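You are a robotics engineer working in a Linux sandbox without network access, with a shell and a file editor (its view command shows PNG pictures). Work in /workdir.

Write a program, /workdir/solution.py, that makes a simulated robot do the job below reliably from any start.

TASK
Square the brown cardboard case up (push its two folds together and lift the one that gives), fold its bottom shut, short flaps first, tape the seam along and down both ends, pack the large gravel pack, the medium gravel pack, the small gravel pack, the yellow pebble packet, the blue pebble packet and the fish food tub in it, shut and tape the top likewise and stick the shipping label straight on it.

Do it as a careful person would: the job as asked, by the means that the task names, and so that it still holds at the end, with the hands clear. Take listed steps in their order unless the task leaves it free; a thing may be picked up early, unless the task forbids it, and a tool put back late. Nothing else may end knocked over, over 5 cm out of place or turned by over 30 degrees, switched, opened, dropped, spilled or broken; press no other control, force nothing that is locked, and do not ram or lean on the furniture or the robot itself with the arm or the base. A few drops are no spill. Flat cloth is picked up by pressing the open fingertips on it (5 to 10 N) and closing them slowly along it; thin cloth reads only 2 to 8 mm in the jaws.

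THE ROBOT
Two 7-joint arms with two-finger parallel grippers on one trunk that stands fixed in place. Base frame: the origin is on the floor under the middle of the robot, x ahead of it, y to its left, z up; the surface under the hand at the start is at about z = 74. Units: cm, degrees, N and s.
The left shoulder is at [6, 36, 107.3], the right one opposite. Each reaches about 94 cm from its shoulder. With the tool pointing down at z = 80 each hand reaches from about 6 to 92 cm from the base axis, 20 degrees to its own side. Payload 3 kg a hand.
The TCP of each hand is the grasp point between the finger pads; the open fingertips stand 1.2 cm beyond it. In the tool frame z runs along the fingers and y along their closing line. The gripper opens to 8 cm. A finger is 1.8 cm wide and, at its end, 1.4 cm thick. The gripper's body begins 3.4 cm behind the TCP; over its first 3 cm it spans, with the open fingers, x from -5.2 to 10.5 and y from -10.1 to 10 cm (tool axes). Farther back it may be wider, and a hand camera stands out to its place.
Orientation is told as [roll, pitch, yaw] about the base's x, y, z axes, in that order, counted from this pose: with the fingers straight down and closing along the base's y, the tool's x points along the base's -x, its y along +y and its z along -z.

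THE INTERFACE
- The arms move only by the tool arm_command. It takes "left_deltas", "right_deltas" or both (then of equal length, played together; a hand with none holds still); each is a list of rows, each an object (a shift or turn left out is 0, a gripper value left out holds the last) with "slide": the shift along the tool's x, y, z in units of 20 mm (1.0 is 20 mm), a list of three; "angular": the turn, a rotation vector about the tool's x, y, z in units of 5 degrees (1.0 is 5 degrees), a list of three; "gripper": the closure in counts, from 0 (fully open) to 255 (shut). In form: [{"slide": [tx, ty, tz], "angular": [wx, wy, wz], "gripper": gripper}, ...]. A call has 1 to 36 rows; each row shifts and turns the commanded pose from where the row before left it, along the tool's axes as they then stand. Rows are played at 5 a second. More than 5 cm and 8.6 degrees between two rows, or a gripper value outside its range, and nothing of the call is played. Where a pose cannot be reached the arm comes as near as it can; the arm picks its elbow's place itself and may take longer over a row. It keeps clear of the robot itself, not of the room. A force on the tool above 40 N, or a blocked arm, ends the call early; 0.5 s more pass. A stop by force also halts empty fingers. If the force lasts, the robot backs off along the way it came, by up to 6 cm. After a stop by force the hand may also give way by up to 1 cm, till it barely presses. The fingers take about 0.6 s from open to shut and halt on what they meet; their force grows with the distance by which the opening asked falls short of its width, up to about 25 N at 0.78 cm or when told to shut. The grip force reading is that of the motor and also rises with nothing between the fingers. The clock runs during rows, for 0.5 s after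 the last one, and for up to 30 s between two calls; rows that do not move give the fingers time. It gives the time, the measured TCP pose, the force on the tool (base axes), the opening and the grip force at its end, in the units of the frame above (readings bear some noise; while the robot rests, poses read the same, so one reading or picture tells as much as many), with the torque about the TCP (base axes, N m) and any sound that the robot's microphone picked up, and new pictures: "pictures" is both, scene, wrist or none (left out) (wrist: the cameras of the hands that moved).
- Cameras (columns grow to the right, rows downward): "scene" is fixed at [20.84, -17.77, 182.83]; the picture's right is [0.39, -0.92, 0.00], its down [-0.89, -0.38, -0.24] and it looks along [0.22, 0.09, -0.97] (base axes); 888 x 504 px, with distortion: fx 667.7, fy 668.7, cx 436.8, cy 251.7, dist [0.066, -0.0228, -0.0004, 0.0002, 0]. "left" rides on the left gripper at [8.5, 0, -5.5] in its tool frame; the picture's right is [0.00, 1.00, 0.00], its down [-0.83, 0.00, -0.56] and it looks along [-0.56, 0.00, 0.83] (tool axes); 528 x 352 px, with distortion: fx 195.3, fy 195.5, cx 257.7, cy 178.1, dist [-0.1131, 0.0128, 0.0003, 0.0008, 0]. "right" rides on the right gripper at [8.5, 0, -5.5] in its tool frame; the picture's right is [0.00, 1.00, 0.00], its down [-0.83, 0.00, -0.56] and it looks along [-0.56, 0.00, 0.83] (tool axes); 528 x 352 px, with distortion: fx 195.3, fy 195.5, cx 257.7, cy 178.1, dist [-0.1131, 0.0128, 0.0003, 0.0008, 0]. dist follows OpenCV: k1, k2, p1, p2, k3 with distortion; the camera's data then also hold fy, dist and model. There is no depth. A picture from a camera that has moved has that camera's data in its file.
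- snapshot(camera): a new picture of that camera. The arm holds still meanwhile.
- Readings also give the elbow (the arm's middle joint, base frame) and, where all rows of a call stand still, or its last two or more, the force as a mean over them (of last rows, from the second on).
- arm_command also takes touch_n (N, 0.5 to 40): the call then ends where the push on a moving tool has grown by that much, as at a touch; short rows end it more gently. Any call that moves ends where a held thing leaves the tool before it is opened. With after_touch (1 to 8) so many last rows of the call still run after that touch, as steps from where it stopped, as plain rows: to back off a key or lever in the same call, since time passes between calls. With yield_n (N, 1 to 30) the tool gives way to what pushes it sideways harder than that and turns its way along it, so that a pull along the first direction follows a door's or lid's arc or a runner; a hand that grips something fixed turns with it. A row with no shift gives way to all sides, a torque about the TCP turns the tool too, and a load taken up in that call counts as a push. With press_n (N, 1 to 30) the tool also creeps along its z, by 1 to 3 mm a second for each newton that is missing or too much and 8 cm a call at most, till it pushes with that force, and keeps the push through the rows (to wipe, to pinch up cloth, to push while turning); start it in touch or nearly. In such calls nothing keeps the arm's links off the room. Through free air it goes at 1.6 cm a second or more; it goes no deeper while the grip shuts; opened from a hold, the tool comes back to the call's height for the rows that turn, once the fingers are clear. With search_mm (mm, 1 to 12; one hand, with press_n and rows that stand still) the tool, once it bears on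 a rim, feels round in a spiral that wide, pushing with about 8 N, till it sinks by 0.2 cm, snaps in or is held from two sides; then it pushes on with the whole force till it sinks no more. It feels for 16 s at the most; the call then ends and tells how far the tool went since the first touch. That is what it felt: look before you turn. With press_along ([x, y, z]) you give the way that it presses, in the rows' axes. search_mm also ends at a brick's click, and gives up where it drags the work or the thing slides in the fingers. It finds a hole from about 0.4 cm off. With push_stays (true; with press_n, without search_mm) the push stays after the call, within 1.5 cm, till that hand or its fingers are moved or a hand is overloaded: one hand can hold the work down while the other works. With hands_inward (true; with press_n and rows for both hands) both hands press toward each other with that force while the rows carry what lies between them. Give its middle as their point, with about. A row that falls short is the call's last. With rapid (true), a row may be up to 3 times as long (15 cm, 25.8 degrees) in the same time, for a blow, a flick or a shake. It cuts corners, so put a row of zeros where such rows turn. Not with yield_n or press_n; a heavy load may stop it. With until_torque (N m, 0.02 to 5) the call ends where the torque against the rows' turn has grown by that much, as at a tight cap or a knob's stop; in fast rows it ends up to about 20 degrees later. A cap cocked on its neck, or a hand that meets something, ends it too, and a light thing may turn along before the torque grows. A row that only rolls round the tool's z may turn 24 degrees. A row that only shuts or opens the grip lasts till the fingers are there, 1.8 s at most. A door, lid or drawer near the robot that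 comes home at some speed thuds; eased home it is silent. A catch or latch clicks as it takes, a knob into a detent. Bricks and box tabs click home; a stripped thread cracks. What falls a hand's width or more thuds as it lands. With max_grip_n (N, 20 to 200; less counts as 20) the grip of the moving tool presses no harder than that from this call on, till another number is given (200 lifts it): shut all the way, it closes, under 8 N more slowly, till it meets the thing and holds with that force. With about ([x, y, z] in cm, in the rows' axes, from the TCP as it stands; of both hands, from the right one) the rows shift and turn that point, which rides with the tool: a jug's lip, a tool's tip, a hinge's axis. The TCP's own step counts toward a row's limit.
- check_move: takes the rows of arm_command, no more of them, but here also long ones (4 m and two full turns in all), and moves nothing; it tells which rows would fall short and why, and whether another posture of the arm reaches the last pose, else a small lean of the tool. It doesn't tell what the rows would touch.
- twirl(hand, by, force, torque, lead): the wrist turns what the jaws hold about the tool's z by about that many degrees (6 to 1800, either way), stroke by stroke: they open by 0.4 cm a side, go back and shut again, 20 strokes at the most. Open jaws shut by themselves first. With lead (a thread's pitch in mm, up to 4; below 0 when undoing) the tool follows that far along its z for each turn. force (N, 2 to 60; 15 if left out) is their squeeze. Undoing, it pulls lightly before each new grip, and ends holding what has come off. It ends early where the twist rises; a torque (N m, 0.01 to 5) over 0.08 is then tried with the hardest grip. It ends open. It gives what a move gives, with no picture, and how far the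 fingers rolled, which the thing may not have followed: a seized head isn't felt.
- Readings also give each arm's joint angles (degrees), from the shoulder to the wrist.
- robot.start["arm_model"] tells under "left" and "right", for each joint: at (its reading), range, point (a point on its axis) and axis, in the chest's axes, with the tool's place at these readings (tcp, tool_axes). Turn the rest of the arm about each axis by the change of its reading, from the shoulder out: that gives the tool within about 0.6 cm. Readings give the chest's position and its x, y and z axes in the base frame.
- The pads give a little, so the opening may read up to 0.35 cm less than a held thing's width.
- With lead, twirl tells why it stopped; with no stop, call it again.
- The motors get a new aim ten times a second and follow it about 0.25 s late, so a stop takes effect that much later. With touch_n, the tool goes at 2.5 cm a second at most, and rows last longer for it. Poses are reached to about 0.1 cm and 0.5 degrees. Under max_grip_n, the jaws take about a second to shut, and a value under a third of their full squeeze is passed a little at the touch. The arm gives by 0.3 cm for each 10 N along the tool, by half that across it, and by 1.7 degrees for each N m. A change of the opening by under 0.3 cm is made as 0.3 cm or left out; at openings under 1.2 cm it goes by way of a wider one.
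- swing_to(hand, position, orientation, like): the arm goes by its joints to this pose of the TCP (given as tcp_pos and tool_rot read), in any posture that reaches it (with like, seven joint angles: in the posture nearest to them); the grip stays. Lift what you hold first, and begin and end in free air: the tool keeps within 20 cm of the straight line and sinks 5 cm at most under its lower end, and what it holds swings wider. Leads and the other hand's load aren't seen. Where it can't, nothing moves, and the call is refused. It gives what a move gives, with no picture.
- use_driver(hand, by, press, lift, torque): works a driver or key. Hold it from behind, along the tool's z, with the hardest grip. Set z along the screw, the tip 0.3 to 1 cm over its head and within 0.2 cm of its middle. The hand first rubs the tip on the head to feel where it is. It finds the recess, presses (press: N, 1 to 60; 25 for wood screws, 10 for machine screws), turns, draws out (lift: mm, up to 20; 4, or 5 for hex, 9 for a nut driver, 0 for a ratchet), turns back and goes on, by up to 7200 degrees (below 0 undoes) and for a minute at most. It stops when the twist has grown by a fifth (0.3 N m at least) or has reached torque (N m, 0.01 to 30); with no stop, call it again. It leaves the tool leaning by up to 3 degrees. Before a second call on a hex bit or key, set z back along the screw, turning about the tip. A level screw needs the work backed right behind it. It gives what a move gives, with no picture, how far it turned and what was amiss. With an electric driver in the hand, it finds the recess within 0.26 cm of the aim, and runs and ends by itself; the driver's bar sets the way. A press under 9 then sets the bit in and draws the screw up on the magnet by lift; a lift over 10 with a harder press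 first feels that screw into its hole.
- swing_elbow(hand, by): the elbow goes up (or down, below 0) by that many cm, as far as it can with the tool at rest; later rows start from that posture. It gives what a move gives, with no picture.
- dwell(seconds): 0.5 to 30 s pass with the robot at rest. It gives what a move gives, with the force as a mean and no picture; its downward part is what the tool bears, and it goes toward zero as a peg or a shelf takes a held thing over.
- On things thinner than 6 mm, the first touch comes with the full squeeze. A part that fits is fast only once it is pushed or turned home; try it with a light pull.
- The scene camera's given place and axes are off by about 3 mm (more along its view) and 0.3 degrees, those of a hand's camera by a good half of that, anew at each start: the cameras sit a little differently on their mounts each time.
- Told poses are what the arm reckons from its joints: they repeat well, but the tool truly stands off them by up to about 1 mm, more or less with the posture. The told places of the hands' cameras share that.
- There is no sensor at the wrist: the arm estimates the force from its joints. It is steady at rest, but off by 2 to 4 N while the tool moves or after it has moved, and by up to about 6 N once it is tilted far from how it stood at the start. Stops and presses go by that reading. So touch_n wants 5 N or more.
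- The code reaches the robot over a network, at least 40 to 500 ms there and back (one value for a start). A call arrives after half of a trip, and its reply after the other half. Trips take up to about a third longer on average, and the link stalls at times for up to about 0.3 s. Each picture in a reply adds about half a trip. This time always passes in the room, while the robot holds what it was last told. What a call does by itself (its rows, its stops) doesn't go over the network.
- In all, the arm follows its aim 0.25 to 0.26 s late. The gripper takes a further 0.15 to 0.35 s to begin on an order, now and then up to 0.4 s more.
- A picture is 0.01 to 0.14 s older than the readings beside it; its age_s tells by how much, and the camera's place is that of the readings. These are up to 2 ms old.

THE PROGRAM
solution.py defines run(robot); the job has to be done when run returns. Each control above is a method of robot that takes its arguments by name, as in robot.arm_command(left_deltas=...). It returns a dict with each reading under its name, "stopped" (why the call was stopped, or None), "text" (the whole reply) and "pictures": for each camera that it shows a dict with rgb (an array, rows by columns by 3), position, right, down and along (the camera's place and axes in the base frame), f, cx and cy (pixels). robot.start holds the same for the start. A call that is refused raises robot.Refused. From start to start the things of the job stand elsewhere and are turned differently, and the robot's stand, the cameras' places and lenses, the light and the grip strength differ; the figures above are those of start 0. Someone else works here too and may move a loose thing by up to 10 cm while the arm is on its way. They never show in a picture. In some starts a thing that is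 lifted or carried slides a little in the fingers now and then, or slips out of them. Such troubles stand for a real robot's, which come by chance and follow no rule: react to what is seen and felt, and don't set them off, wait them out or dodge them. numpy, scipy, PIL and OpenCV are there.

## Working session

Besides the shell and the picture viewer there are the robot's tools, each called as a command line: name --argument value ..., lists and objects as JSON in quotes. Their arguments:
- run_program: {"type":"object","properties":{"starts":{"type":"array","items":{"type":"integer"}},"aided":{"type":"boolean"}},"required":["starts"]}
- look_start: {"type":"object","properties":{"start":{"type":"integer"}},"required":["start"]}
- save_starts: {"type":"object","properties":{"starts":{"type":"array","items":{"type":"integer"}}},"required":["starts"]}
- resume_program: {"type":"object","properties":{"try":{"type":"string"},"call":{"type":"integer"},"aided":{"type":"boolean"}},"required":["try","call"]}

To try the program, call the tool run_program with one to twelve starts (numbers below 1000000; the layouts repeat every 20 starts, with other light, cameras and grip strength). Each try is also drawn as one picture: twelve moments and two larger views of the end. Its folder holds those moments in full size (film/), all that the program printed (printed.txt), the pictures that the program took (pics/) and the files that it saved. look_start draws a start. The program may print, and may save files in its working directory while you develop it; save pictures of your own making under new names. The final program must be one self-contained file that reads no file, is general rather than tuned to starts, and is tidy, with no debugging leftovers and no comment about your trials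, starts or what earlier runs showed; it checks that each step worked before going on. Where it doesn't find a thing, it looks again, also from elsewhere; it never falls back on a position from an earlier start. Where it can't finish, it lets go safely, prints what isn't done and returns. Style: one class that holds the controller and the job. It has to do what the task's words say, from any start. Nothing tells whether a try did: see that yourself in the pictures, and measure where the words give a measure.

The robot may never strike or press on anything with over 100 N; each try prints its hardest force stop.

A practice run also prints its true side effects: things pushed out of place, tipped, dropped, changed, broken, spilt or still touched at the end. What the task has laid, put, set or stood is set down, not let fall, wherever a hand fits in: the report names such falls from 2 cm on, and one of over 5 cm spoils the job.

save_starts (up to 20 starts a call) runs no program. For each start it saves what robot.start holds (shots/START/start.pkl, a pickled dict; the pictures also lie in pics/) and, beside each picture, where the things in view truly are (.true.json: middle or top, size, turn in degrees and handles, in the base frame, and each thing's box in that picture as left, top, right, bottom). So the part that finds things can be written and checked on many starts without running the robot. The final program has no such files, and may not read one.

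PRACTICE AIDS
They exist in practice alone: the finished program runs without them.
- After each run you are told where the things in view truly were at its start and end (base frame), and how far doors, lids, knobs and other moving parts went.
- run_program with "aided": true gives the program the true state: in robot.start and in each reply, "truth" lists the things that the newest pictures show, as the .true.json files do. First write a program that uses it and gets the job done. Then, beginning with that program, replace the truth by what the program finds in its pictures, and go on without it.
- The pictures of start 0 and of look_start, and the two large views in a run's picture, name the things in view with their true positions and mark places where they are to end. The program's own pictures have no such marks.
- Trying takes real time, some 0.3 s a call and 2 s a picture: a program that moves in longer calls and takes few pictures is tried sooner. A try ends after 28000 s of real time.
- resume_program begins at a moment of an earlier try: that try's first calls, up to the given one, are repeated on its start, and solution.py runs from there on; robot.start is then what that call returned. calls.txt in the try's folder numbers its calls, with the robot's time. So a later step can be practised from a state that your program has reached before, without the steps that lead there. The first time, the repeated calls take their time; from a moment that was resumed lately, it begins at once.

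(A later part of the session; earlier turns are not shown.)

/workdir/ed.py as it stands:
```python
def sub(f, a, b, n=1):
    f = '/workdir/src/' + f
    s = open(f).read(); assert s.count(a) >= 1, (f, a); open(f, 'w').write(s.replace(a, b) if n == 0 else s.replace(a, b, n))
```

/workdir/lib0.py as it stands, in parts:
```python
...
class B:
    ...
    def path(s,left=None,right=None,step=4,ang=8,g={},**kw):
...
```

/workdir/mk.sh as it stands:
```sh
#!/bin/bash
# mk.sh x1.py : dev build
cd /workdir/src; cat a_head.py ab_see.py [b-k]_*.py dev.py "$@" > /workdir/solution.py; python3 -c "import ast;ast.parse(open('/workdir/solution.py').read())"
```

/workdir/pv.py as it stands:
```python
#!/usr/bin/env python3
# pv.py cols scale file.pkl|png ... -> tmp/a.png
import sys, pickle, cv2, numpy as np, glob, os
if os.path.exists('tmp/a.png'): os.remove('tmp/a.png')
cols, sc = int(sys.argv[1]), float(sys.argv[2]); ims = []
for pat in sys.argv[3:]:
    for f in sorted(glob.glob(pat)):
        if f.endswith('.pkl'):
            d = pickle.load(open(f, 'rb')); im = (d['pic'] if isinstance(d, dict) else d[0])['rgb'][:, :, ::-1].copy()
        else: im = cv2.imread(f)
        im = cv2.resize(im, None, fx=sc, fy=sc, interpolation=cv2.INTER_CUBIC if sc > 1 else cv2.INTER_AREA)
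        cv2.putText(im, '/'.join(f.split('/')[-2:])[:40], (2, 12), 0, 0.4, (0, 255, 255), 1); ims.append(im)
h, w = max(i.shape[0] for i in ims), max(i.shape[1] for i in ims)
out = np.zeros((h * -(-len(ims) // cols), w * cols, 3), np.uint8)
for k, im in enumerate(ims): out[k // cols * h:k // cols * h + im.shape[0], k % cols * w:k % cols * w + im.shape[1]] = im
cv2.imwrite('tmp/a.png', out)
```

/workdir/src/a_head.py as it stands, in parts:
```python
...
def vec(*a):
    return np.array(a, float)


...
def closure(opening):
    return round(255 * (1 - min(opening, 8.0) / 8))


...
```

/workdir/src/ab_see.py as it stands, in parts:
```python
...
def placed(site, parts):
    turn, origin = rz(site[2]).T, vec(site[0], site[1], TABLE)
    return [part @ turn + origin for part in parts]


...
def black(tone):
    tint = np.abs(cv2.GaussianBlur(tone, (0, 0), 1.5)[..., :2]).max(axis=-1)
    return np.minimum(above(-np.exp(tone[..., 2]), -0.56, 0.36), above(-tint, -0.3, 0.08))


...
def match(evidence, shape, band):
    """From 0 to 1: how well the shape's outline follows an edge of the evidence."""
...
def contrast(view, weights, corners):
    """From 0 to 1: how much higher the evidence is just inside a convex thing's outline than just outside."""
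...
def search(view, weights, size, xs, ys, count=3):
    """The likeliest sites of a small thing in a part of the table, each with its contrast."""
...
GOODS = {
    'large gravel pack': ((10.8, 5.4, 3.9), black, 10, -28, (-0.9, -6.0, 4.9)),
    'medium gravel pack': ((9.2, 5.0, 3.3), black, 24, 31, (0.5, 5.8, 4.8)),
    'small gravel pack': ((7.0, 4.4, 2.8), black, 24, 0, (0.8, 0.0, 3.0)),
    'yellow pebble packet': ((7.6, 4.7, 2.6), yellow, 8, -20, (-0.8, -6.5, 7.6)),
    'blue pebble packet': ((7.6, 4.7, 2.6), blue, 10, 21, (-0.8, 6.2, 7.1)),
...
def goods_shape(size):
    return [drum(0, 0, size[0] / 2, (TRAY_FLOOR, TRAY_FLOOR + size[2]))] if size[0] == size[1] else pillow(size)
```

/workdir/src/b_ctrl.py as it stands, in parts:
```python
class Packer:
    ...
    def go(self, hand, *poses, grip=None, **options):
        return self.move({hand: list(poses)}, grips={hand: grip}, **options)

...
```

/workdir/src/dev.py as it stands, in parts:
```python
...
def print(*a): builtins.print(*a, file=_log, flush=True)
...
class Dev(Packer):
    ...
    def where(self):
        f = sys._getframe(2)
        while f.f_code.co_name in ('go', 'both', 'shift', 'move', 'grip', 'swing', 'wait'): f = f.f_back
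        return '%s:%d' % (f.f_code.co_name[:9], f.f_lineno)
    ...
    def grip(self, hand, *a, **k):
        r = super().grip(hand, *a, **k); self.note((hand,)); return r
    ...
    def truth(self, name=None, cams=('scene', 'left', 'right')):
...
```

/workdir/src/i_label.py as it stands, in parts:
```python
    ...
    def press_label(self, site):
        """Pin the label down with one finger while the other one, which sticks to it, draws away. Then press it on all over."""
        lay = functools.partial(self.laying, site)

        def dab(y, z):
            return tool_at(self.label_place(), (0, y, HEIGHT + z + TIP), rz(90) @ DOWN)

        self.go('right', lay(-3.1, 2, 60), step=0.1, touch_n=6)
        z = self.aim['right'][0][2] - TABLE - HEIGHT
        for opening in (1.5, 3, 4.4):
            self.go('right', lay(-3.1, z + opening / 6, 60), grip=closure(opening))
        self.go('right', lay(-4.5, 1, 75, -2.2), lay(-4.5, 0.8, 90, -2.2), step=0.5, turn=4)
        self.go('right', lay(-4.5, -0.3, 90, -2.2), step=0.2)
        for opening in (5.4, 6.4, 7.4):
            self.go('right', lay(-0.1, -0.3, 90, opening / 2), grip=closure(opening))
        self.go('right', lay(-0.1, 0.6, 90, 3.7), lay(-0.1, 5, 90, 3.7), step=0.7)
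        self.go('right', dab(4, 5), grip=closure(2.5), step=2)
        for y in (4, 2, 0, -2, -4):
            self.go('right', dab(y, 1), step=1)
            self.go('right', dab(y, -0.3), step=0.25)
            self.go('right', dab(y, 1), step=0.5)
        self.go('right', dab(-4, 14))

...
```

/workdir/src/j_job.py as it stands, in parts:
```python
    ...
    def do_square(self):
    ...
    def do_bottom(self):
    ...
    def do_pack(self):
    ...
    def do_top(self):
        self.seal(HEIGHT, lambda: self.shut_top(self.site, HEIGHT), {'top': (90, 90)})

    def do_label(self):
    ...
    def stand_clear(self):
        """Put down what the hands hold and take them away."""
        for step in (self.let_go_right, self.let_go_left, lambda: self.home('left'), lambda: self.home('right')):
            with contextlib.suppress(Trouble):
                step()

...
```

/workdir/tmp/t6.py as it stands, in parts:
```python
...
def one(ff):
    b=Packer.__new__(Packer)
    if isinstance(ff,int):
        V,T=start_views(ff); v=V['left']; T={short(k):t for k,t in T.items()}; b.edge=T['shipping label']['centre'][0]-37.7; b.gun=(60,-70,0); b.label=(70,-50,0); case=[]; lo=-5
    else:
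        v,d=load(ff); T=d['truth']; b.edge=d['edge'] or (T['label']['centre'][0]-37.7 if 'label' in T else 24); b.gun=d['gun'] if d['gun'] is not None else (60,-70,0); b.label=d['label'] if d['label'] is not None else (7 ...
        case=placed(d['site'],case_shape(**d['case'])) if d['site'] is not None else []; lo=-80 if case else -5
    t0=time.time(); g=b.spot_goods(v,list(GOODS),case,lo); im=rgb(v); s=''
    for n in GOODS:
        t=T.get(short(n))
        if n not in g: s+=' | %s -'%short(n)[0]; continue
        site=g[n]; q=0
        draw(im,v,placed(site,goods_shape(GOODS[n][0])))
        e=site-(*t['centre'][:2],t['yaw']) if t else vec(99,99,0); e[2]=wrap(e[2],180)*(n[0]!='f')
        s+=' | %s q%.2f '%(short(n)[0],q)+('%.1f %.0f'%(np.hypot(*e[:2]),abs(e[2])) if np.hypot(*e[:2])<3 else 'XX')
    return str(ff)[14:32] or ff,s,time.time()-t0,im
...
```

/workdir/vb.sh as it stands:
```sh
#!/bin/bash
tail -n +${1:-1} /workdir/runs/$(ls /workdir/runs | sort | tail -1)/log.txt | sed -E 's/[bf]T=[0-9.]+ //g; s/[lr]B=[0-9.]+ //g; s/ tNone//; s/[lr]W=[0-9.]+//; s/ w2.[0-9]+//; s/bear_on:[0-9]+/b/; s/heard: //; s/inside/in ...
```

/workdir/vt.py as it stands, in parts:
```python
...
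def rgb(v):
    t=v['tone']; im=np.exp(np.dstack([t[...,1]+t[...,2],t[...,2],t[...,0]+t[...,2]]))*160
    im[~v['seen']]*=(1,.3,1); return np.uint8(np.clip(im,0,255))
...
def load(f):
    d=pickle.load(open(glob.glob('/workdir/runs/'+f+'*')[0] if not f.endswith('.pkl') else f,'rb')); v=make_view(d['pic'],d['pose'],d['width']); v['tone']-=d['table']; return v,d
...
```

```bash
cd /workdir && ./vb.sh 1 | head -30; ./pv.py 4 1.2 'runs/097_start9/p0[14569].png' 'runs/097_start9/p1[01].png'
```

```text
c458 label(81.1 -45.3 -1.1) err(-0.4 -0.3 -1.1) q0.52 
c470 label seen (-0.3 -0.4 -0.5) q0.42 true ('(-0.3 0.4 0.3)', 22)
slow:1526 R(48.4 -24.6 86.4) F(1 -3 2) (-4.4 0.4 1.4) y1 t0 touch
slow:1526 R(48.4 -24.5 86.7) F(2 -3 0) w1.54 (-4.4 0.2 1.3) y1 t6 
slow:1526 R(48.4 -24.5 86.9) F(1 -2 2) w3.04 (-4.4 -0.1 1.2) y1 t15 
slow:1526 R(48.4 -24.4 87.2) F(1 -1 2) w4.40 (-4.4 -0.2 0.8) y1 t11 
slow:1526 R(48.4 -23.7 86.3) F(1 0 1) w4.44 (-4.4 0.0 1.0) y1 t0 
slow:1526 R(48.3 -23.7 85.5) F(-3 -1 11) w4.42 (-4.4 0.0 0.9) y1 t0 
slow:1526 R(48.4 -23.9 85.5) F(-1 4 10) w5.43 (-4.4 -0.2 -0.0) y1 t0 
slow:1526 R(48.4 -24.5 85.5) F(-1 4 11) w6.49 (-4.4 -0.4 -0.0) y1 t0 
slow:1526 R(48.4 -25.0 85.5) F(0 6 10) w7.39 (-4.5 -1.0 -0.0) y2 t0 
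slow:1526 R(48.3 -25.2 90.5) F(0 1 -1) w7.39 (-4.5 -1.0 -0.0) y2 t0 
slow:1526 R(48.2 -17.4 90.6) F(-1 0 1) (-4.5 -1.0 -0.0) y2 t0 
slow:1526 R(48.2 -17.4 86.5) F(1 1 2) (-4.5 -1.0 -0.0) y2 t0 
rise:496 L(39.0 -12.9 114.2) F(3 -2 -1) R(48.4 -25.4 99.4) F(0 1 1) (-4.5 -1.0 -0.0) y2 t0 c514 TROUBLE the left hand fell short of its aim
 q (-24 -42 83 140 -152 52 20) (-38 -20 51 144 20 50 -92) []
c522 case(52.3 -22.0 1.4 2.7) err(0.0 -0.2 0.0) q0.84 (-4.5 -1.0 -0.0) y2 t0
c522 label seen (-0.3 -0.4 -0.0) q0.82 true ('(-0.3 -0.3 0.6)', 0)
Label: it lies 0 degrees off the line of the seam.
 truth end t=1066 (-4.5 -1.0 -0.0) y2 t0
confirm labe 0.4/0.66
```

View /workdir/tmp/a.png

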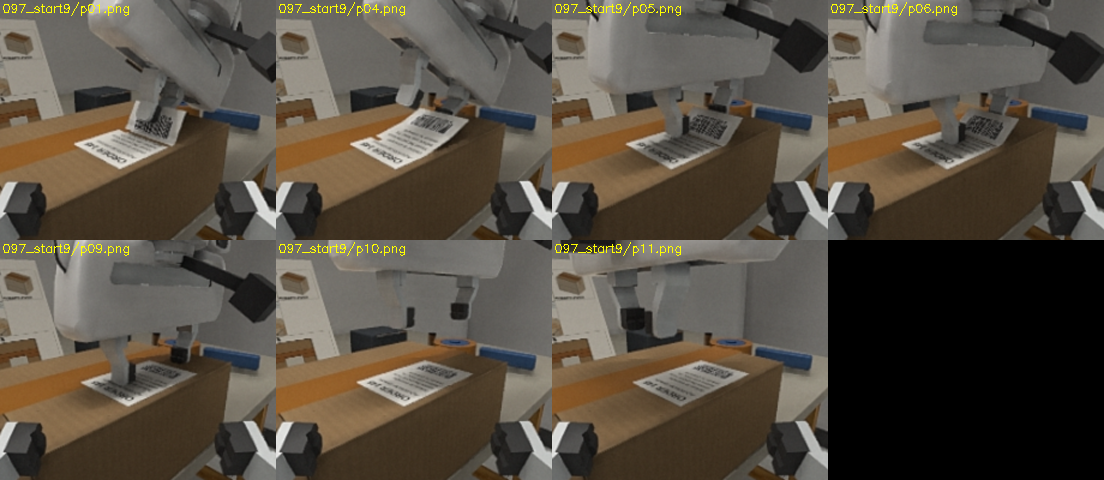

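```bash
cd /workdir && python3 - <<'E'
from ed import sub
sub('i_label.py', '''        for opening in (5.4, 6.4, 7.4):
            self.go('right', lay(-0.1, -0.3, 90, opening / 2), grip=closure(opening))
        self.go('right', lay(-0.1, 0.6, 90, 3.7), lay(-0.1, 5, 90, 3.7), step=0.7)
''', '''        self.grip('right', closure(7.4))
        self.go('right', lay(-4.5, 0.6, 90, -2.2), lay(-4.5, 5, 90, -2.2), step=0.7)
''')
E
cat > src/xall.py <<'E'
def main(b):
    b.do_square(); b.do_bottom(); b.do_pack(); b.truth('packed'); b.do_top(); b.do_label(); b.stand_clear(); b.truth('end')
E
cat > sm.sh <<'E'
#!/bin/bash
# short summary of the last n runs
for d in $(ls -d /workdir/runs/* | sort | tail -${1:-1}); do echo "== $(basename $d)"; python3 - $d <<'P'
import sys,re
L=open(sys.argv[1]+'/log.txt').read().split('\n'); out=[]; goods=[]; skip=False
for l in L:
    if skip and l.startswith('    q'): skip=False; continue
    skip=False
    if l.startswith('rise') and 'fell short' in l: skip=True; continue
    m=re.match(r'c\d+ (\w+) err\S+ \S+ \S+ in\((.*)\) t(\d+)',l)
    if m: goods.append('%s(%s)t%s'%(m[1][0],m[2],m[3])); continue
    if l.startswith('Tape'): out.append('tape '+' '.join(re.findall(r'\d+\.\d',l))); continue
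    if l.startswith('survey') or l.startswith('confirm') or l.startswith('Label') or not l.strip(): continue
    m=re.match(r'c\d+ (flat case|case|tape gun|label)\(.*err\((\S+) (\S+) (\S+)\) q(\S+)(.*)',l)
    if m:
        e=[abs(float(x)) if x!='nan' else 0 for x in m.groups()[1:4]]; st=dict((k,float(v)) for k,v in re.findall(r'(\w+)=(\S+)',m[6]))
        odd=[k for k,v in st.items() if not (87.5<v<95 or 48<v<57 and k[1]=='B' or -64<v<-52 or abs(v)<4)]
        if max(e[:2])<0.7 and e[2]<2.5 and not odd and float(m[5])>0.45 and '(0, 0, 2.9)' in l+('(0, 0, 2.9)' if m[1]!='tape gun' else ''): continue
    if l.startswith('  truth packed'): continue
    out.append(l[:200])
print('\n'.join(out)); print(' '.join(goods))
P
done
E
chmod +x sm.sh; ./mk.sh xall.py
```

```text
(no output)
```

run_program --starts '[1,5,8,13]' --aided true

```text
start 1: the program ran to its end; ended at 714 s after 329 calls; force stops 0; side effects: none; picture: runs/098_start1/film.png
truly, at the start (base frame, cm): brown cardboard case middle [44.6, -13.7, 74.1], turned -95.0 degrees; large gravel pack middle [47.1, 15.1, 76.3], turned 4.0 degrees; brown cardboard case inside top [40.1, -13.3, 82.3], turned -95.0 degrees; medium gravel pack middle [46.2, 23.3, 76.0], turned 7.0 degrees; small gravel pack middle [45.3, 31.6, 75.8], turned 10.0 degrees; yellow pebble packet middle [36.4, 14.0, 75.7], turned 8.0 degrees; blue pebble packet middle [35.5, 22.2, 75.7], turned 3.0 degrees; fish food tub middle [34.7, 30.5, 76.3], turned 6.0 degrees; shipping label middle [63.6, -49.3, 81.5], turned -88.0 degrees; order tray middle [41.7, 22.9, 74.6], turned 6.0 degrees; teal t-shirt middle [71.1, 27.9, 77.4], its own corners (two of the hem, then the upper outer ends) [[72.3, 24.7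, 75.2], [73.0, 27.3, 74.5], [79.8, 33.8, 74.5], [61.2, 25.2, 74.6]], the middle of its top edge [69.5, 32.3, 74.6], 21% lying open; pink washing tub middle [71.0, 27.8, 77.5], turned 0.0 degrees; brown cardboard case back top flap middle [52.2, -30.4, 75.0], turned to 0.0 degrees (shut 90.0, open 0.0); cardboard case leaflet middle [81.2, -11.6, 87.3], turned -82.0 degrees; brown cardboard case right top flap middle [51.5, -34.3, 74.4], turned to -0.0 degrees (shut 90.0, open 0.0); brown cardboard case front top flap middle [53.6, -14.4, 74.1], turned to 0.0 degrees (shut 90.0, open 0.0)
truly, at the end (base frame, cm): brown cardboard case middle [54.3, -26.0, 79.1], turned -91.0 degrees; large gravel pack middle [47.1, 15.1, 76.3], turned 4.0 degrees; brown cardboard case inside top [46.2, -25.8, 74.7], turned -91.0 degrees; medium gravel pack middle [46.2, 23.3, 76.0], turned 7.0 degrees; small gravel pack middle [45.3, 31.6, 75.8], turned 10.0 degrees; yellow pebble packet middle [36.4, 14.0, 75.7], turned 8.0 degrees; blue pebble packet middle [35.5, 22.2, 75.7], turned 3.0 degrees; fish food tub middle [34.7, 30.5, 76.3], turned 6.0 degrees; shipping label middle [63.6, -49.3, 81.5], turned -88.0 degrees; order tray middle [41.7, 22.9, 74.6], turned 6.0 degrees; brown cardboard case left top flap middle [46.3, -10.5, 86.0], turned to -57.3 degrees (shut 90.0, open 0.0); teal t-shirt middle [71.1, 27.9, 77.4], its own corners (two of the hem, then the upper outer ends) [[72.3, 24.7, 75.2], [73.0, 27.3, 74.5], [79.8, 33.8, 74.5], [61.2, 25.2, 74.6]], the middle of its top edge [69.5, 32.3, 74.6], 21% lying open; pink washing tub middle [71.0, 27.8, 77.5], turned 0.0 degrees; brown cardboard case left wall middle [46.4, -13.9, 79.1], turned to 88.0 degrees (shut 90.0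, open 0.0); brown cardboard case left bottom flap middle [46.4, -18.0, 74.5], turned to 90.0 degrees (shut 90.0, open 0.0); brown cardboard case right top flap middle [46.0, -41.7, 86.0], turned to -57.3 degrees (shut 90.0, open 0.0)
truly, parts that move: brown cardboard case back top flap turns from 90 (shut) to 0 (open) degrees: 0 at the start, -100.8 to 1.1 on the way, -58.9 at the end; brown cardboard case right top flap turns from 90 (shut) to 0 (open) degrees: -0 at the start, -98 to -0 on the way, -57.3 at the end; brown cardboard case front top flap turns from 90 (shut) to 0 (open) degrees: 0 at the start, -98.5 to 2.1 on the way, -57.5 at the end; brown cardboard case back wall turns from 90 (shut) to 0 (open) degrees: 178 at the start, 45.8 to 178 on the way, 92 at the end; brown cardboard case left top flap turns from 90 (shut) to 0 (open) degrees: 0 at the start, -98.1 to 0.4 on the way, -57.3 at the end; brown cardboard case right bottom flap turns from 90 (shut) to 0 (open) degrees: -0 at the start, -0 to 154 on the way, 90.3 at the end; brown cardboard case right wall turns from 90 (shut) to 0 (open) degrees: 2 at the start, 2 to 134.2 on the way, 88 at the end; brown cardboard case left wall turns from 90 (shut) to 0 (open) degrees: 2 at the start, 2 to 92.1 on the way, 88 at the end

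start 5: the program ran to its end; ended at 1086 s after 499 calls; force stops 0; side effects: none; picture: runs/098_start5/film.png
truly, at the start (base frame, cm): brown cardboard case middle [53.4, -15.6, 74.1], turned -78.0 degrees; large gravel pack middle [45.4, 8.3, 76.3], turned -91.0 degrees; brown cardboard case inside top [49.0, -16.5, 82.3], turned -78.0 degrees; medium gravel pack middle [53.7, 8.4, 76.0], turned -88.0 degrees; small gravel pack middle [62.0, 8.5, 75.8], turned -85.0 degrees; yellow pebble packet middle [45.3, 19.0, 75.7], turned -87.0 degrees; blue pebble packet middle [53.6, 19.1, 75.7], turned -92.0 degrees; fish food tub middle [61.9, 19.2, 76.3], turned -89.0 degrees; shipping label middle [76.5, -50.0, 81.5], turned -90.0 degrees; order tray middle [53.6, 12.9, 74.6], turned -89.0 degrees; brown cardboard case back wall middle [56.5, -31.3, 75.0], turned to 178.0 degrees (shut 90.0, open 0.0); brown cardboard case back top flap middle [65.4, -29.5, 75.0], turned to 0.0 degrees (shut 90.0, open 0.0); brown cardboard case back bottom flap middle [47.7, -33.1, 75.0], turned to 0.0 degrees (shut 90.0, open 0.0); brown cardboard case front top flap middle [62.2, -13.8, 74.1], turned to 0.0 degrees (shut 90.0, open 0.0); brown cardboard case left wall middle [52.6, -11.7, 74.8], turned to 2.0 degrees (shut 90.0, open 0.0); brown cardboard case left top flap middle [61.1, -10.0, 74.8], turned to 0.0 degrees (shut 90.0, open 0.0)
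truly, at the end (base frame, cm): brown cardboard case middle [60.7, -24.9, 79.1], turned -89.0 degrees; shipping label middle [48.0, -25.4, 84.3], turned 2.0 degrees; brown cardboard case right top flap middle [52.7, -33.3, 83.8], turned to 89.9 degrees (shut 90.0, open 0.0); brown cardboard case back top flap middle [48.4, -25.4, 84.1], turned to 90.2 degrees (shut 90.0, open 0.0); brown cardboard case right wall middle [52.8, -37.4, 79.1], turned to 89.2 degrees (shut 90.0, open 0.0); brown cardboard case back wall middle [44.4, -25.5, 79.1], turned to 90.8 degrees (shut 90.0, open 0.0)
truly, parts that move: brown cardboard case back wall turns from 90 (shut) to 0 (open) degrees: 178 at the start, 46.5 to 178 on the way, 90.8 at the end; brown cardboard case back top flap turns from 90 (shut) to 0 (open) degrees: 0 at the start, -95.6 to 90.3 on the way, 90.2 at the end; brown cardboard case back bottom flap turns from 90 (shut) to 0 (open) degrees: 0 at the start, 0 to 90.3 on the way, 90 at the end; brown cardboard case front top flap turns from 90 (shut) to 0 (open) degrees: 0 at the start, -97.8 to 90 on the way, 90 at the end; brown cardboard case left wall turns from 90 (shut) to 0 (open) degrees: 2 at the start, 2 to 133.5 on the way, 89.2 at the end; brown cardboard case left top flap turns from 90 (shut) to 0 (open) degrees: 0 at the start, -95.9 to 100.6 on the way, 89.9 at the end; brown cardboard case front bottom flap turns from 90 (shut) to 0 (open) degrees: 0 at the start, 0 to 90.4 on the way, 90 at the end; brown cardboard case left bottom flap turns from 90 (shut) to 0 (open) degrees: 0 at the start, 0 to 150.6 on the way, 89.7 at the end

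start 8: the program ran to its end; ended at 722 s after 307 calls; force stops 0; side effects: wash tub is still touched; picture: runs/098_start8/film.png
truly, at the start (base frame, cm): brown cardboard case middle [64.0, -10.0, 74.1], turned -90.0 degrees; large gravel pack middle [51.2, 24.1, 76.3], turned -96.0 degrees; brown cardboard case inside top [59.5, -10.0, 82.3], turned -90.0 degrees; medium gravel pack middle [59.5, 23.5, 76.0], turned -93.0 degrees; small gravel pack middle [67.8, 23.0, 75.8], turned -90.0 degrees; yellow pebble packet middle [51.9, 34.7, 75.7], turned -92.0 degrees; blue pebble packet middle [60.2, 34.2, 75.7], turned -97.0 degrees; fish food tub middle [68.5, 33.7, 76.3], turned -94.0 degrees; shipping label middle [81.5, -45.0, 81.5], turned -90.0 degrees; order tray middle [59.8, 28.0, 74.6], turned -94.0 degrees; brown cardboard case back bottom flap middle [55.0, -26.0, 75.0], turned to 0.0 degrees (shut 90.0, open 0.0); brown cardboard case back wall middle [64.0, -26.0, 75.0], turned to 178.0 degrees (shut 90.0, open 0.0); brown cardboard case back top flap middle [73.1, -26.0, 75.0], turned to 0.0 degrees (shut 90.0, open 0.0); brown cardboard case front bottom flap middle [55.0, -10.0, 74.1], turned to 0.0 degrees (shut 90.0, open 0.0); brown cardboard case left bottom flap middle [55.3, -6.0, 74.8], turned to 0.0 degrees (shut 90.0, open 0.0); teal t-shirt middle [91.1, 32.9, 77.4], its own corners (two of the hem, then the upper outer ends) [[92.3, 29.7, 75.2], [92.9, 32.3, 74.5], [99.7, 38.8, 74.5], [81.2, 30.2, 74.6]], the middle of its top edge [89.4, 37.3, 74.6], 21% lying open
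truly, at the end (base frame, cm): brown cardboard case middle [60.9, -20.9, 79.1], turned -90.0 degrees; large gravel pack middle [51.6, -29.1, 76.6], turned 179.0 degrees; brown cardboard case inside top [52.8, -20.9, 74.7], turned -90.0 degrees; medium gravel pack middle [53.4, -14.0, 76.3], turned -180.0 degrees; small gravel pack middle [67.8, 23.0, 75.8], turned -90.0 degrees; yellow pebble packet middle [51.9, 34.7, 75.7], turned -92.0 degrees; blue pebble packet middle [60.2, 34.2, 75.7], turned -97.0 degrees; fish food tub middle [68.5, 33.7, 76.3], turned -94.0 degrees; shipping label middle [81.5, -45.0, 81.5], turned -90.0 degrees; order tray middle [59.8, 28.0, 74.6], turned -94.0 degrees; pink washing tub middle [91.1, 32.9, 77.5], turned 0.0 degrees; teal t-shirt middle [91.2, 33.0, 77.4], its own corners (two of the hem, then the upper outer ends) [[92.3, 29.8, 75.2], [93.0, 32.3, 74.5], [99.8, 38.8, 74.5], [81.2, 30.3, 74.6]], the middle of its top edge [89.5, 37.3, 74.6], 21% lying open; brown cardboard case left top flap middle [52.7, -5.6, 86.0], turned to -56.7 degrees (shut 90.0, open 0.0); brown cardboard case left wall middle [52.8, -8.9, 79.1], turned to 88.2 degrees (shut 90.0, open 0.0); brown cardboard case left bottom flap middle [52.9, -13.0, 74.5], turned to 89.9 degrees (shut 90.0, open 0.0); cardboard case leaflet middle [94.0, -12.0, 87.3], turned -90.0 degrees
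truly, parts that move: brown cardboard case back bottom flap turns from 90 (shut) to 0 (open) degrees: 0 at the start, 0 to 90.3 on the way, 90.2 at the end; brown cardboard case back wall turns from 90 (shut) to 0 (open) degrees: 178 at the start, 46.8 to 178 on the way, 91.8 at the end; brown cardboard case back top flap turns from 90 (shut) to 0 (open) degrees: 0 at the start, -99.5 to 1.6 on the way, -58.1 at the end; brown cardboard case front bottom flap turns from 90 (shut) to 0 (open) degrees: 0 at the start, 0 to 90.3 on the way, 90.2 at the end; brown cardboard case left bottom flap turns from 90 (shut) to 0 (open) degrees: 0 at the start, 0 to 146.7 on the way, 89.9 at the end; brown cardboard case left wall turns from 90 (shut) to 0 (open) degrees: 2 at the start, 2 to 133.2 on the way, 88.2 at the end; brown cardboard case front top flap turns from 90 (shut) to 0 (open) degrees: 0 at the start, -98.5 to 1.7 on the way, -57.5 at the end; brown cardboard case left top flap turns from 90 (shut) to 0 (open) degrees: 0 at the start, -97.3 to 0 on the way, -56.7 at the end

start 13: the program ran to its end; ended at 1144 s after 577 calls; force stops 0; side effects: none; picture: runs/098_start13/film.png
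truly, at the start (base frame, cm): brown cardboard case middle [54.9, -7.4, 74.1], turned -92.0 degrees; large gravel pack middle [40.7, 14.9, 76.3], turned -96.0 degrees; brown cardboard case inside top [50.5, -7.2, 82.3], turned -92.0 degrees; medium gravel pack middle [49.0, 14.4, 76.0], turned -93.0 degrees; small gravel pack middle [57.3, 13.9, 75.8], turned -90.0 degrees; yellow pebble packet middle [41.4, 25.6, 75.7], turned -92.0 degrees; blue pebble packet middle [49.7, 25.1, 75.7], turned -97.0 degrees; fish food tub middle [58.0, 24.5, 76.3], turned -94.0 degrees; shipping label middle [74.5, -44.9, 81.5], turned -89.0 degrees; brown cardboard case back wall middle [54.4, -23.4, 75.0], turned to 178.0 degrees (shut 90.0, open 0.0); brown cardboard case back bottom flap middle [45.3, -23.1, 75.0], turned to 0.0 degrees (shut 90.0, open 0.0); brown cardboard case back top flap middle [63.4, -23.7, 75.0], turned to 0.0 degrees (shut 90.0, open 0.0); brown cardboard case front bottom flap middle [45.9, -7.1, 74.1], turned to 0.0 degrees (shut 90.0, open 0.0); brown cardboard case left wall middle [55.1, -3.4, 74.8], turned to 2.0 degrees (shut 90.0, open 0.0); brown cardboard case front top flap middle [64.0, -7.7, 74.1], turned to 0.0 degrees (shut 90.0, open 0.0); order tray middle [49.3, 18.9, 74.6], turned -94.0 degrees
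truly, at the end (base frame, cm): shipping label middle [48.8, -21.7, 84.3], turned 1.0 degrees; brown cardboard case right top flap middle [52.8, -29.6, 83.8], turned to 89.9 degrees (shut 90.0, open 0.0); brown cardboard case back top flap middle [48.7, -21.8, 84.1], turned to 90.2 degrees (shut 90.0, open 0.0); brown cardboard case right wall middle [53.0, -33.7, 79.1], turned to 88.3 degrees (shut 90.0, open 0.0); order tray middle [49.3, 18.9, 74.6], turned -94.0 degrees
truly, parts that move: brown cardboard case back wall turns from 90 (shut) to 0 (open) degrees: 178 at the start, 46.8 to 178 on the way, 91.7 at the end; brown cardboard case back bottom flap turns from 90 (shut) to 0 (open) degrees: 0 at the start, 0 to 90.3 on the way, 90 at the end; brown cardboard case back top flap turns from 90 (shut) to 0 (open) degrees: 0 at the start, -96.9 to 90.3 on the way, 90.2 at the end; brown cardboard case front bottom flap turns from 90 (shut) to 0 (open) degrees: 0 at the start, 0 to 90.4 on the way, 90 at the end; brown cardboard case left wall turns from 90 (shut) to 0 (open) degrees: 2 at the start, 2 to 133.2 on the way, 88.3 at the end; brown cardboard case front top flap turns from 90 (shut) to 0 (open) degrees: 0 at the start, -100.5 to 90.3 on the way, 89.8 at the end; brown cardboard case left bottom flap turns from 90 (shut) to 0 (open) degrees: 0 at the start, 0 to 150.3 on the way, 89.7 at the end; brown cardboard case left top flap turns from 90 (shut) to 0 (open) degrees: 0 at the start, -95.6 to 101.6 on the way, 89.9 at the end
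```

```bash
cd /workdir && ./sm.sh 4
```

```text
== 098_start1
c71 case(46.4 -25.7 0.2 5.0)  err(0.2 -0.2 -0.5) q0.75 lW=85
tape 0.0 7.0 5.8
Trying again, as the large gravel pack was not found.
Trying again, as the large gravel pack was not found.
Trying again, as the large gravel pack was not found.
Trying again, as the large gravel pack was not found.
ABORT the large gravel pack was not found ['do_pack:1326', 'pack:1417', 'pack:1188', 'retry:540', 'once:1184']
  truth abort t=711 lB=90 lT=-57 lW=88 rT=-57

== 098_start13
tape 0.0 6.8 6.2
tape 2.0 7.0 7.0
tape 0.0 7.0 7.0
c530 label seen (-0.1 -0.1 0.3) q0.43 true ('(-0.1 0.4 0.7)', 22)
c566 label seen (-0.0 -0.1 -0.1) q0.84 true ('(-0.1 -0.3 0.8)', 0)
  truth end t=1144 bT=90 rT=90 rW=88
l(-1.0 -7.9 2.6)t0 m(-1.2 7.5 2.3)t0 s(0.5 0.4 1.7)t0 y(-1.5 -6.3 5.7)t3 b(-1.2 7.4 5.2)t1 t(0.8 0.4 5.0)t1
== 098_start5
tape 0.0 6.5 6.5
tape 0.0 7.0 7.0
c452 label seen (-0.3 0.1 0.2) q0.46 true ('(-0.4 1.0 0.3)', 8)
c488 label seen (-0.5 -0.0 0.5) q0.70 true ('(-0.4 0.2 0.3)', 0)
  truth end t=1084 bT=90 rT=90 rW=89
l(-0.6 -7.6 2.6)t0 m(-0.3 7.2 2.3)t0 s(0.5 0.1 1.7)t0 y(-1.0 -6.8 5.8)t3 b(-0.7 7.0 5.2)t1 t(0.5 0.2 5.0)t1
== 098_start8
tape 0.0 7.0 6.2
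Trying again, as the fingers came down on something.
Trying again, as the fingers came down on something.
Trying again, as the fingers came down on something.
Trying again, as the fingers came down on something.
ABORT the fingers came down on something ['do_pack:1326', 'pack:1417', 'pack:1188', 'retry:540']
  truth abort t=720 lB=90 lT=-57 lW=88
l(-1.2 -8.0 2.6)t0 m(0.2 7.1 2.3)t0
```

```bash
cd /workdir && head -1 runs/098_start1/log.txt | cut -c1-260; ls runs/098_start1/v* | tail -18 | xargs -n1 basename | tr '\n' ' '; grep -c . runs/098_start8/log.txt; ls runs/098_start8/v* | tail -12 | xargs -n1 basename | tr '\n' ' '; ./pv.py 3 0.8 runs/098_start1/v01* runs/098_start1/v2[4-7]_find_g* runs/098_start8/abort_left.pkl
```

```text
survey edge 24.2 (25.9) flat (0.1 -0.1 -0.0) gun (nan nan nan) label (0.1 -0.4 -1.0) (-0.3 -0.3 -1.6) (-0.2 -0.3 -0.5) (-0.2 -0.4 0.6) (-0.1 -0.2 -3.0) (-0.0 -0.3 0.0) (0.1 -0.1 -87.6) bench (46.0 -25.7 0.0)
v38_find_goods_left.pkl v39_find_goods_left.pkl v40_find_goods_left.pkl v41_find_goods_left.pkl v42_find_goods_left.pkl v43_find_goods_left.pkl v44_find_goods_left.pkl v45_find_goods_left.pkl v46_find_goods_left.pkl v47_find_goods_left.pkl v48_find_goods_left.pkl v49_find_goods_left.pkl v50_find_goods_left.pkl v51_find_goods_left.pkl v52_find_goods_left.pkl v53_find_goods_left.pkl v54_find_goods_left.pkl v55_find_goods_left.pkl 20
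v28_find_goods_left.pkl v29_pick_left.pkl v30_find_goods_left.pkl v31_pick_left.pkl v32_find_goods_left.pkl v33_pick_left.pkl v34_find_goods_left.pkl v35_pick_left.pkl v36_find_goods_left.pkl v37_pick_left.pkl v38_find_goods_left.pkl v39_pick_left.pkl 
```

View /workdir/tmp/a.png

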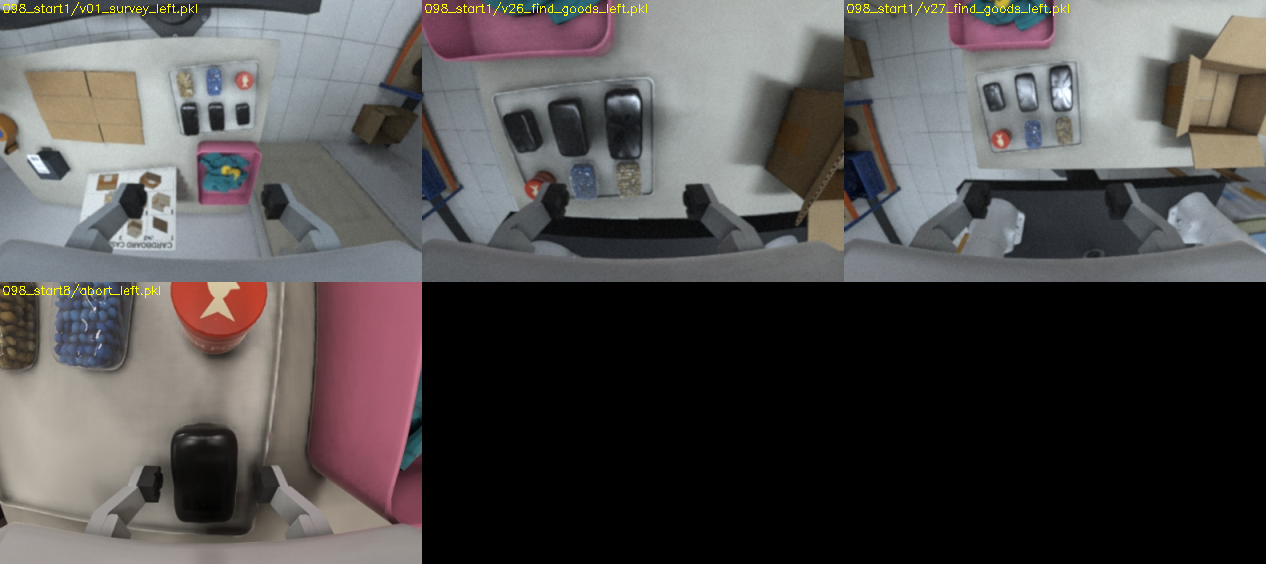

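```bash
cd /workdir && cat > tmp/t13.py <<'E'
import sys; sys.path.insert(0,'/workdir')
from vt import *
for n in range(20):
    T={}
    for f in glob.glob('/workdir/shots/%d/pics/*.true.json'%n):
        for t in json.load(open(f))['things']: T[t['name']]=t
    e=T['shipping label']['centre'][0]-37.7
    tub=T.get('pink washing tub'); tr=T.get('order tray'); lf=T.get('cardboard case leaflet')
    def s(t): return '(%.1f %.1f y%.0f)'%(t['centre'][0]-e,t['centre'][1],t['yaw']) if t else '-'
    print(n,'e%.1f'%e,'tub',s(tub),tub and tub.get('size'),'tray',s(tr),'small',s(T.get('small gravel pack')),'ftub',s(T.get('fish food tub')),'large',s(T.get('large gravel pack')))
print(tr, lf)
E
python3 tmp/t13.py; python3 tmp/t6.py '098_start1/v2[6-9]_find_g*' '098_start1/v30_find_g*'
```

```text
0 e28.8 tub - None tray (17.2 6.5 y-90) small (25.5 2.0 y-86) ftub (25.5 12.7 y-90) large (8.9 2.0 y-92)
1 e25.9 tub (45.1 27.8 y0) [29.5, 22.2, 7.0] tray (15.8 22.9 y6) small (19.4 31.6 y10) ftub (8.8 30.5 y6) large (21.2 15.1 y4)
2 e33.8 tub - None tray (15.7 27.4 y91) small (7.3 31.7 y95) ftub (7.6 21.0 y91) large (23.9 32.0 y89)
3 e29.2 tub - None tray (14.0 12.6 y-178) small (9.8 4.1 y-174) ftub (20.5 4.6 y-178) large (9.1 20.7 y-180)
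4 e34.3 tub - None tray (16.0 17.6 y-93) small (24.0 12.7 y-89) ftub (24.6 23.3 y-93) large (7.5 13.5 y-95)
5 e38.8 tub - None tray (14.8 12.9 y-89) small (23.2 8.5 y-85) ftub (23.1 19.2 y-89) large (6.6 8.3 y-91)
6 e43.8 tub - None tray (14.4 22.8 y4) small (18.2 31.4 y8) ftub (7.6 30.6 y4) large (19.5 14.9 y2)
7 e31.8 tub (44.2 32.8 y0) [29.5, 22.2, 7.0] tray (12.9 17.2 y-88) small (21.3 12.9 y-85) ftub (21.0 23.6 y-88) large (4.7 12.5 y-91)
8 e43.8 tub - None tray (16.0 28.0 y-94) small (24.0 23.0 y-90) ftub (24.7 33.7 y-94) large (7.4 24.1 y-96)
9 e43.8 tub - None tray (17.2 16.5 y-90) small (25.5 12.0 y-86) ftub (25.5 22.7 y-90) large (8.9 12.0 y-92)
10 e28.8 tub (47.2 32.8 y0) [29.5, 22.2, 7.0] tray (17.2 16.5 y-90) small (25.5 12.0 y-86) ftub (25.5 22.7 y-90) large (8.9 12.0 y-92)
11 e28.8 tub (47.2 32.8 y0) [29.5, 22.2, 7.0] tray (14.6 25.2 y-90) small (22.9 20.7 y-86) ftub (22.9 31.4 y-90) large (6.3 20.7 y-92)
12 e25.7 tub - None tray - small (21.9 14.9 y-86) ftub (22.0 25.6 y-90) large (5.3 15.0 y-92)
13 e36.8 tub - None tray (12.5 18.9 y-94) small (20.5 13.9 y-90) ftub (21.2 24.5 y-94) large (3.9 14.9 y-96)
14 e27.1 tub - None tray - small (20.9 13.1 y-87) ftub (21.1 23.8 y-91) large (4.3 13.4 y-93)
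15 e23.8 tub - None tray - small (25.5 2.0 y-86) ftub (25.5 12.7 y-90) large (8.9 2.0 y-92)
16 e33.8 tub - None tray (17.1 18.6 y-89) small (25.5 14.2 y-85) ftub (25.4 24.9 y-89) large (8.9 14.0 y-91)
17 e23.8 tub (47.2 32.8 y0) [29.5, 22.2, 7.0] tray (17.2 16.5 y-90) small (25.5 12.0 y-86) ftub (25.5 22.7 y-90) large (8.9 12.0 y-92)
18 e23.8 tub (47.2 32.8 y0) [29.5, 22.2, 7.0] tray (17.2 16.5 y-90) small (25.5 12.0 y-86) ftub (25.5 22.7 y-90) large (8.9 12.0 y-92)
19 e23.8 tub (47.2 32.8 y0) [29.5, 22.2, 7.0] tray - small (25.5 12.0 y-86) ftub (25.5 22.7 y-90) large (8.9 12.0 y-92)
None Nonemultiprocessing.pool.RemoteTraceback: 
"""
Traceback (most recent call last):
  File "/workdir/tmp/t6.py", line 17, in one
    t0=time.time(); g=b.spot_goods(v,list(GOODS),case,lo); im=rgb(v); s=''
                      ~~~~~~~~~~~~^^^^^^^^^^^^^^^^^^^^^^^
  File "<string>", line 201, in spot_goods
AttributeError: 'Packer' object has no attribute 'goods'
"""

The above exception was the direct cause of the following exception:

Traceback (most recent call last):
  File "/workdir/tmp/t6.py", line 29, in <module>
    R=Pool(4).map(one,L)
AttributeError: 'Packer' object has no attribute 'goods'
```

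```bash
cd /workdir && sed -i "s/b=Packer.__new__(Packer)/b=Packer.__new__(Packer); b.goods={}/" tmp/t6.py && python3 tmp/t6.py '098_start1/v2[6-9]_find_g*' '098_start1/v30_find_g*'; cat > tmp/t14.py <<'E'
import sys; sys.path.insert(0,'/workdir')
from vt import *
ims=[]
for f in sys.argv[1:]:
    v,d=load(f); w=np.float32(np.where(v['seen'],black(v['tone']),np.nan)); T=d['truth']
    for n in list(GOODS)[:3]:
        t=T.get(n.split()[0])
        if t: s=vec(*t['centre'][:2],t['yaw']); print(n[:5], '%.2f'%contrast(v,w,placed(s,goods_shape(GOODS[n][0]))[0]), [(np.round(a,1),round(q,2)) for a,q in search(v,w,GOODS[n][0],(d['edge'],d['edge']+33),(-80,50))])
    ims.append(np.hstack([rgb(v),np.dstack([np.uint8(np.nan_to_num(w)*127+128)]*3)])[60:330])
cv2.imwrite('tmp/a.png',np.vstack(ims))
E
python3 tmp/t14.py 098_start1/v26 098_start1/v27
```

```text
098_start1/v26_fin  | l - | m - | s - | y q0.00 XX | b - | t - 1.4s
098_start1/v27_fin  | l q0.00 0.3 1 | m q0.00 0.2 1 | s q0.00 0.2 1 | y q0.00 0.4 1 | b q0.00 0.3 1 | t q0.00 0.2 0 1.4s
098_start1/v28_fin  | l - | m - | s - | y q0.00 XX | b q0.00 0.7 8 | t - 1.3s
098_start1/v29_fin  | l q0.00 0.2 0 | m q0.00 0.0 0 | s q0.00 0.1 1 | y q0.00 0.2 2 | b q0.00 0.2 1 | t q0.00 0.1 0 1.1s
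098_start1/v30_fin  | l - | m - | s - | y q0.00 XX | b - | t - 0.7s
large 0.29 [(array([ 22.5, -22.7,  90. ]), 0.29), (array([22.5, 20.7, 89.1]), 0.22), (array([22.8,  7. , 90.5]), 0.24)]
mediu 0.33 [(array([ 22.8, -21.8,  93.2]), 0.24), (array([22.8, 21.8, 89.3]), 0.21), (array([23.1,  7.6, 91. ]), 0.23)]
small 0.35 [(array([ 23.1, -20.1,  91.6]), 0.22), (array([23.3,  4.6, 89.1]), 0.21), (array([ 23. , -26.1,  93.4]), 0.23)]
large 0.28 [(array([26.1, 11. , 85. ]), 0.07), (array([49.1, -8.5, -7.2]), 0.3), (array([46.9, 15.3,  5. ]), 0.35)]
mediu 0.33 [(array([22.3,  8.8, 89.6]), 0.32), (array([44.3, 31.1, 14.3]), 0.29), (array([49.9, -9.2, -7.1]), 0.28)]
small 0.48 [(array([45.4, 31.7, 11.1]), 0.51), (array([22.7,  9.8, 92.1]), 0.29), (array([ 51.1, -10.1,  -7.3]), 0.24)]
```

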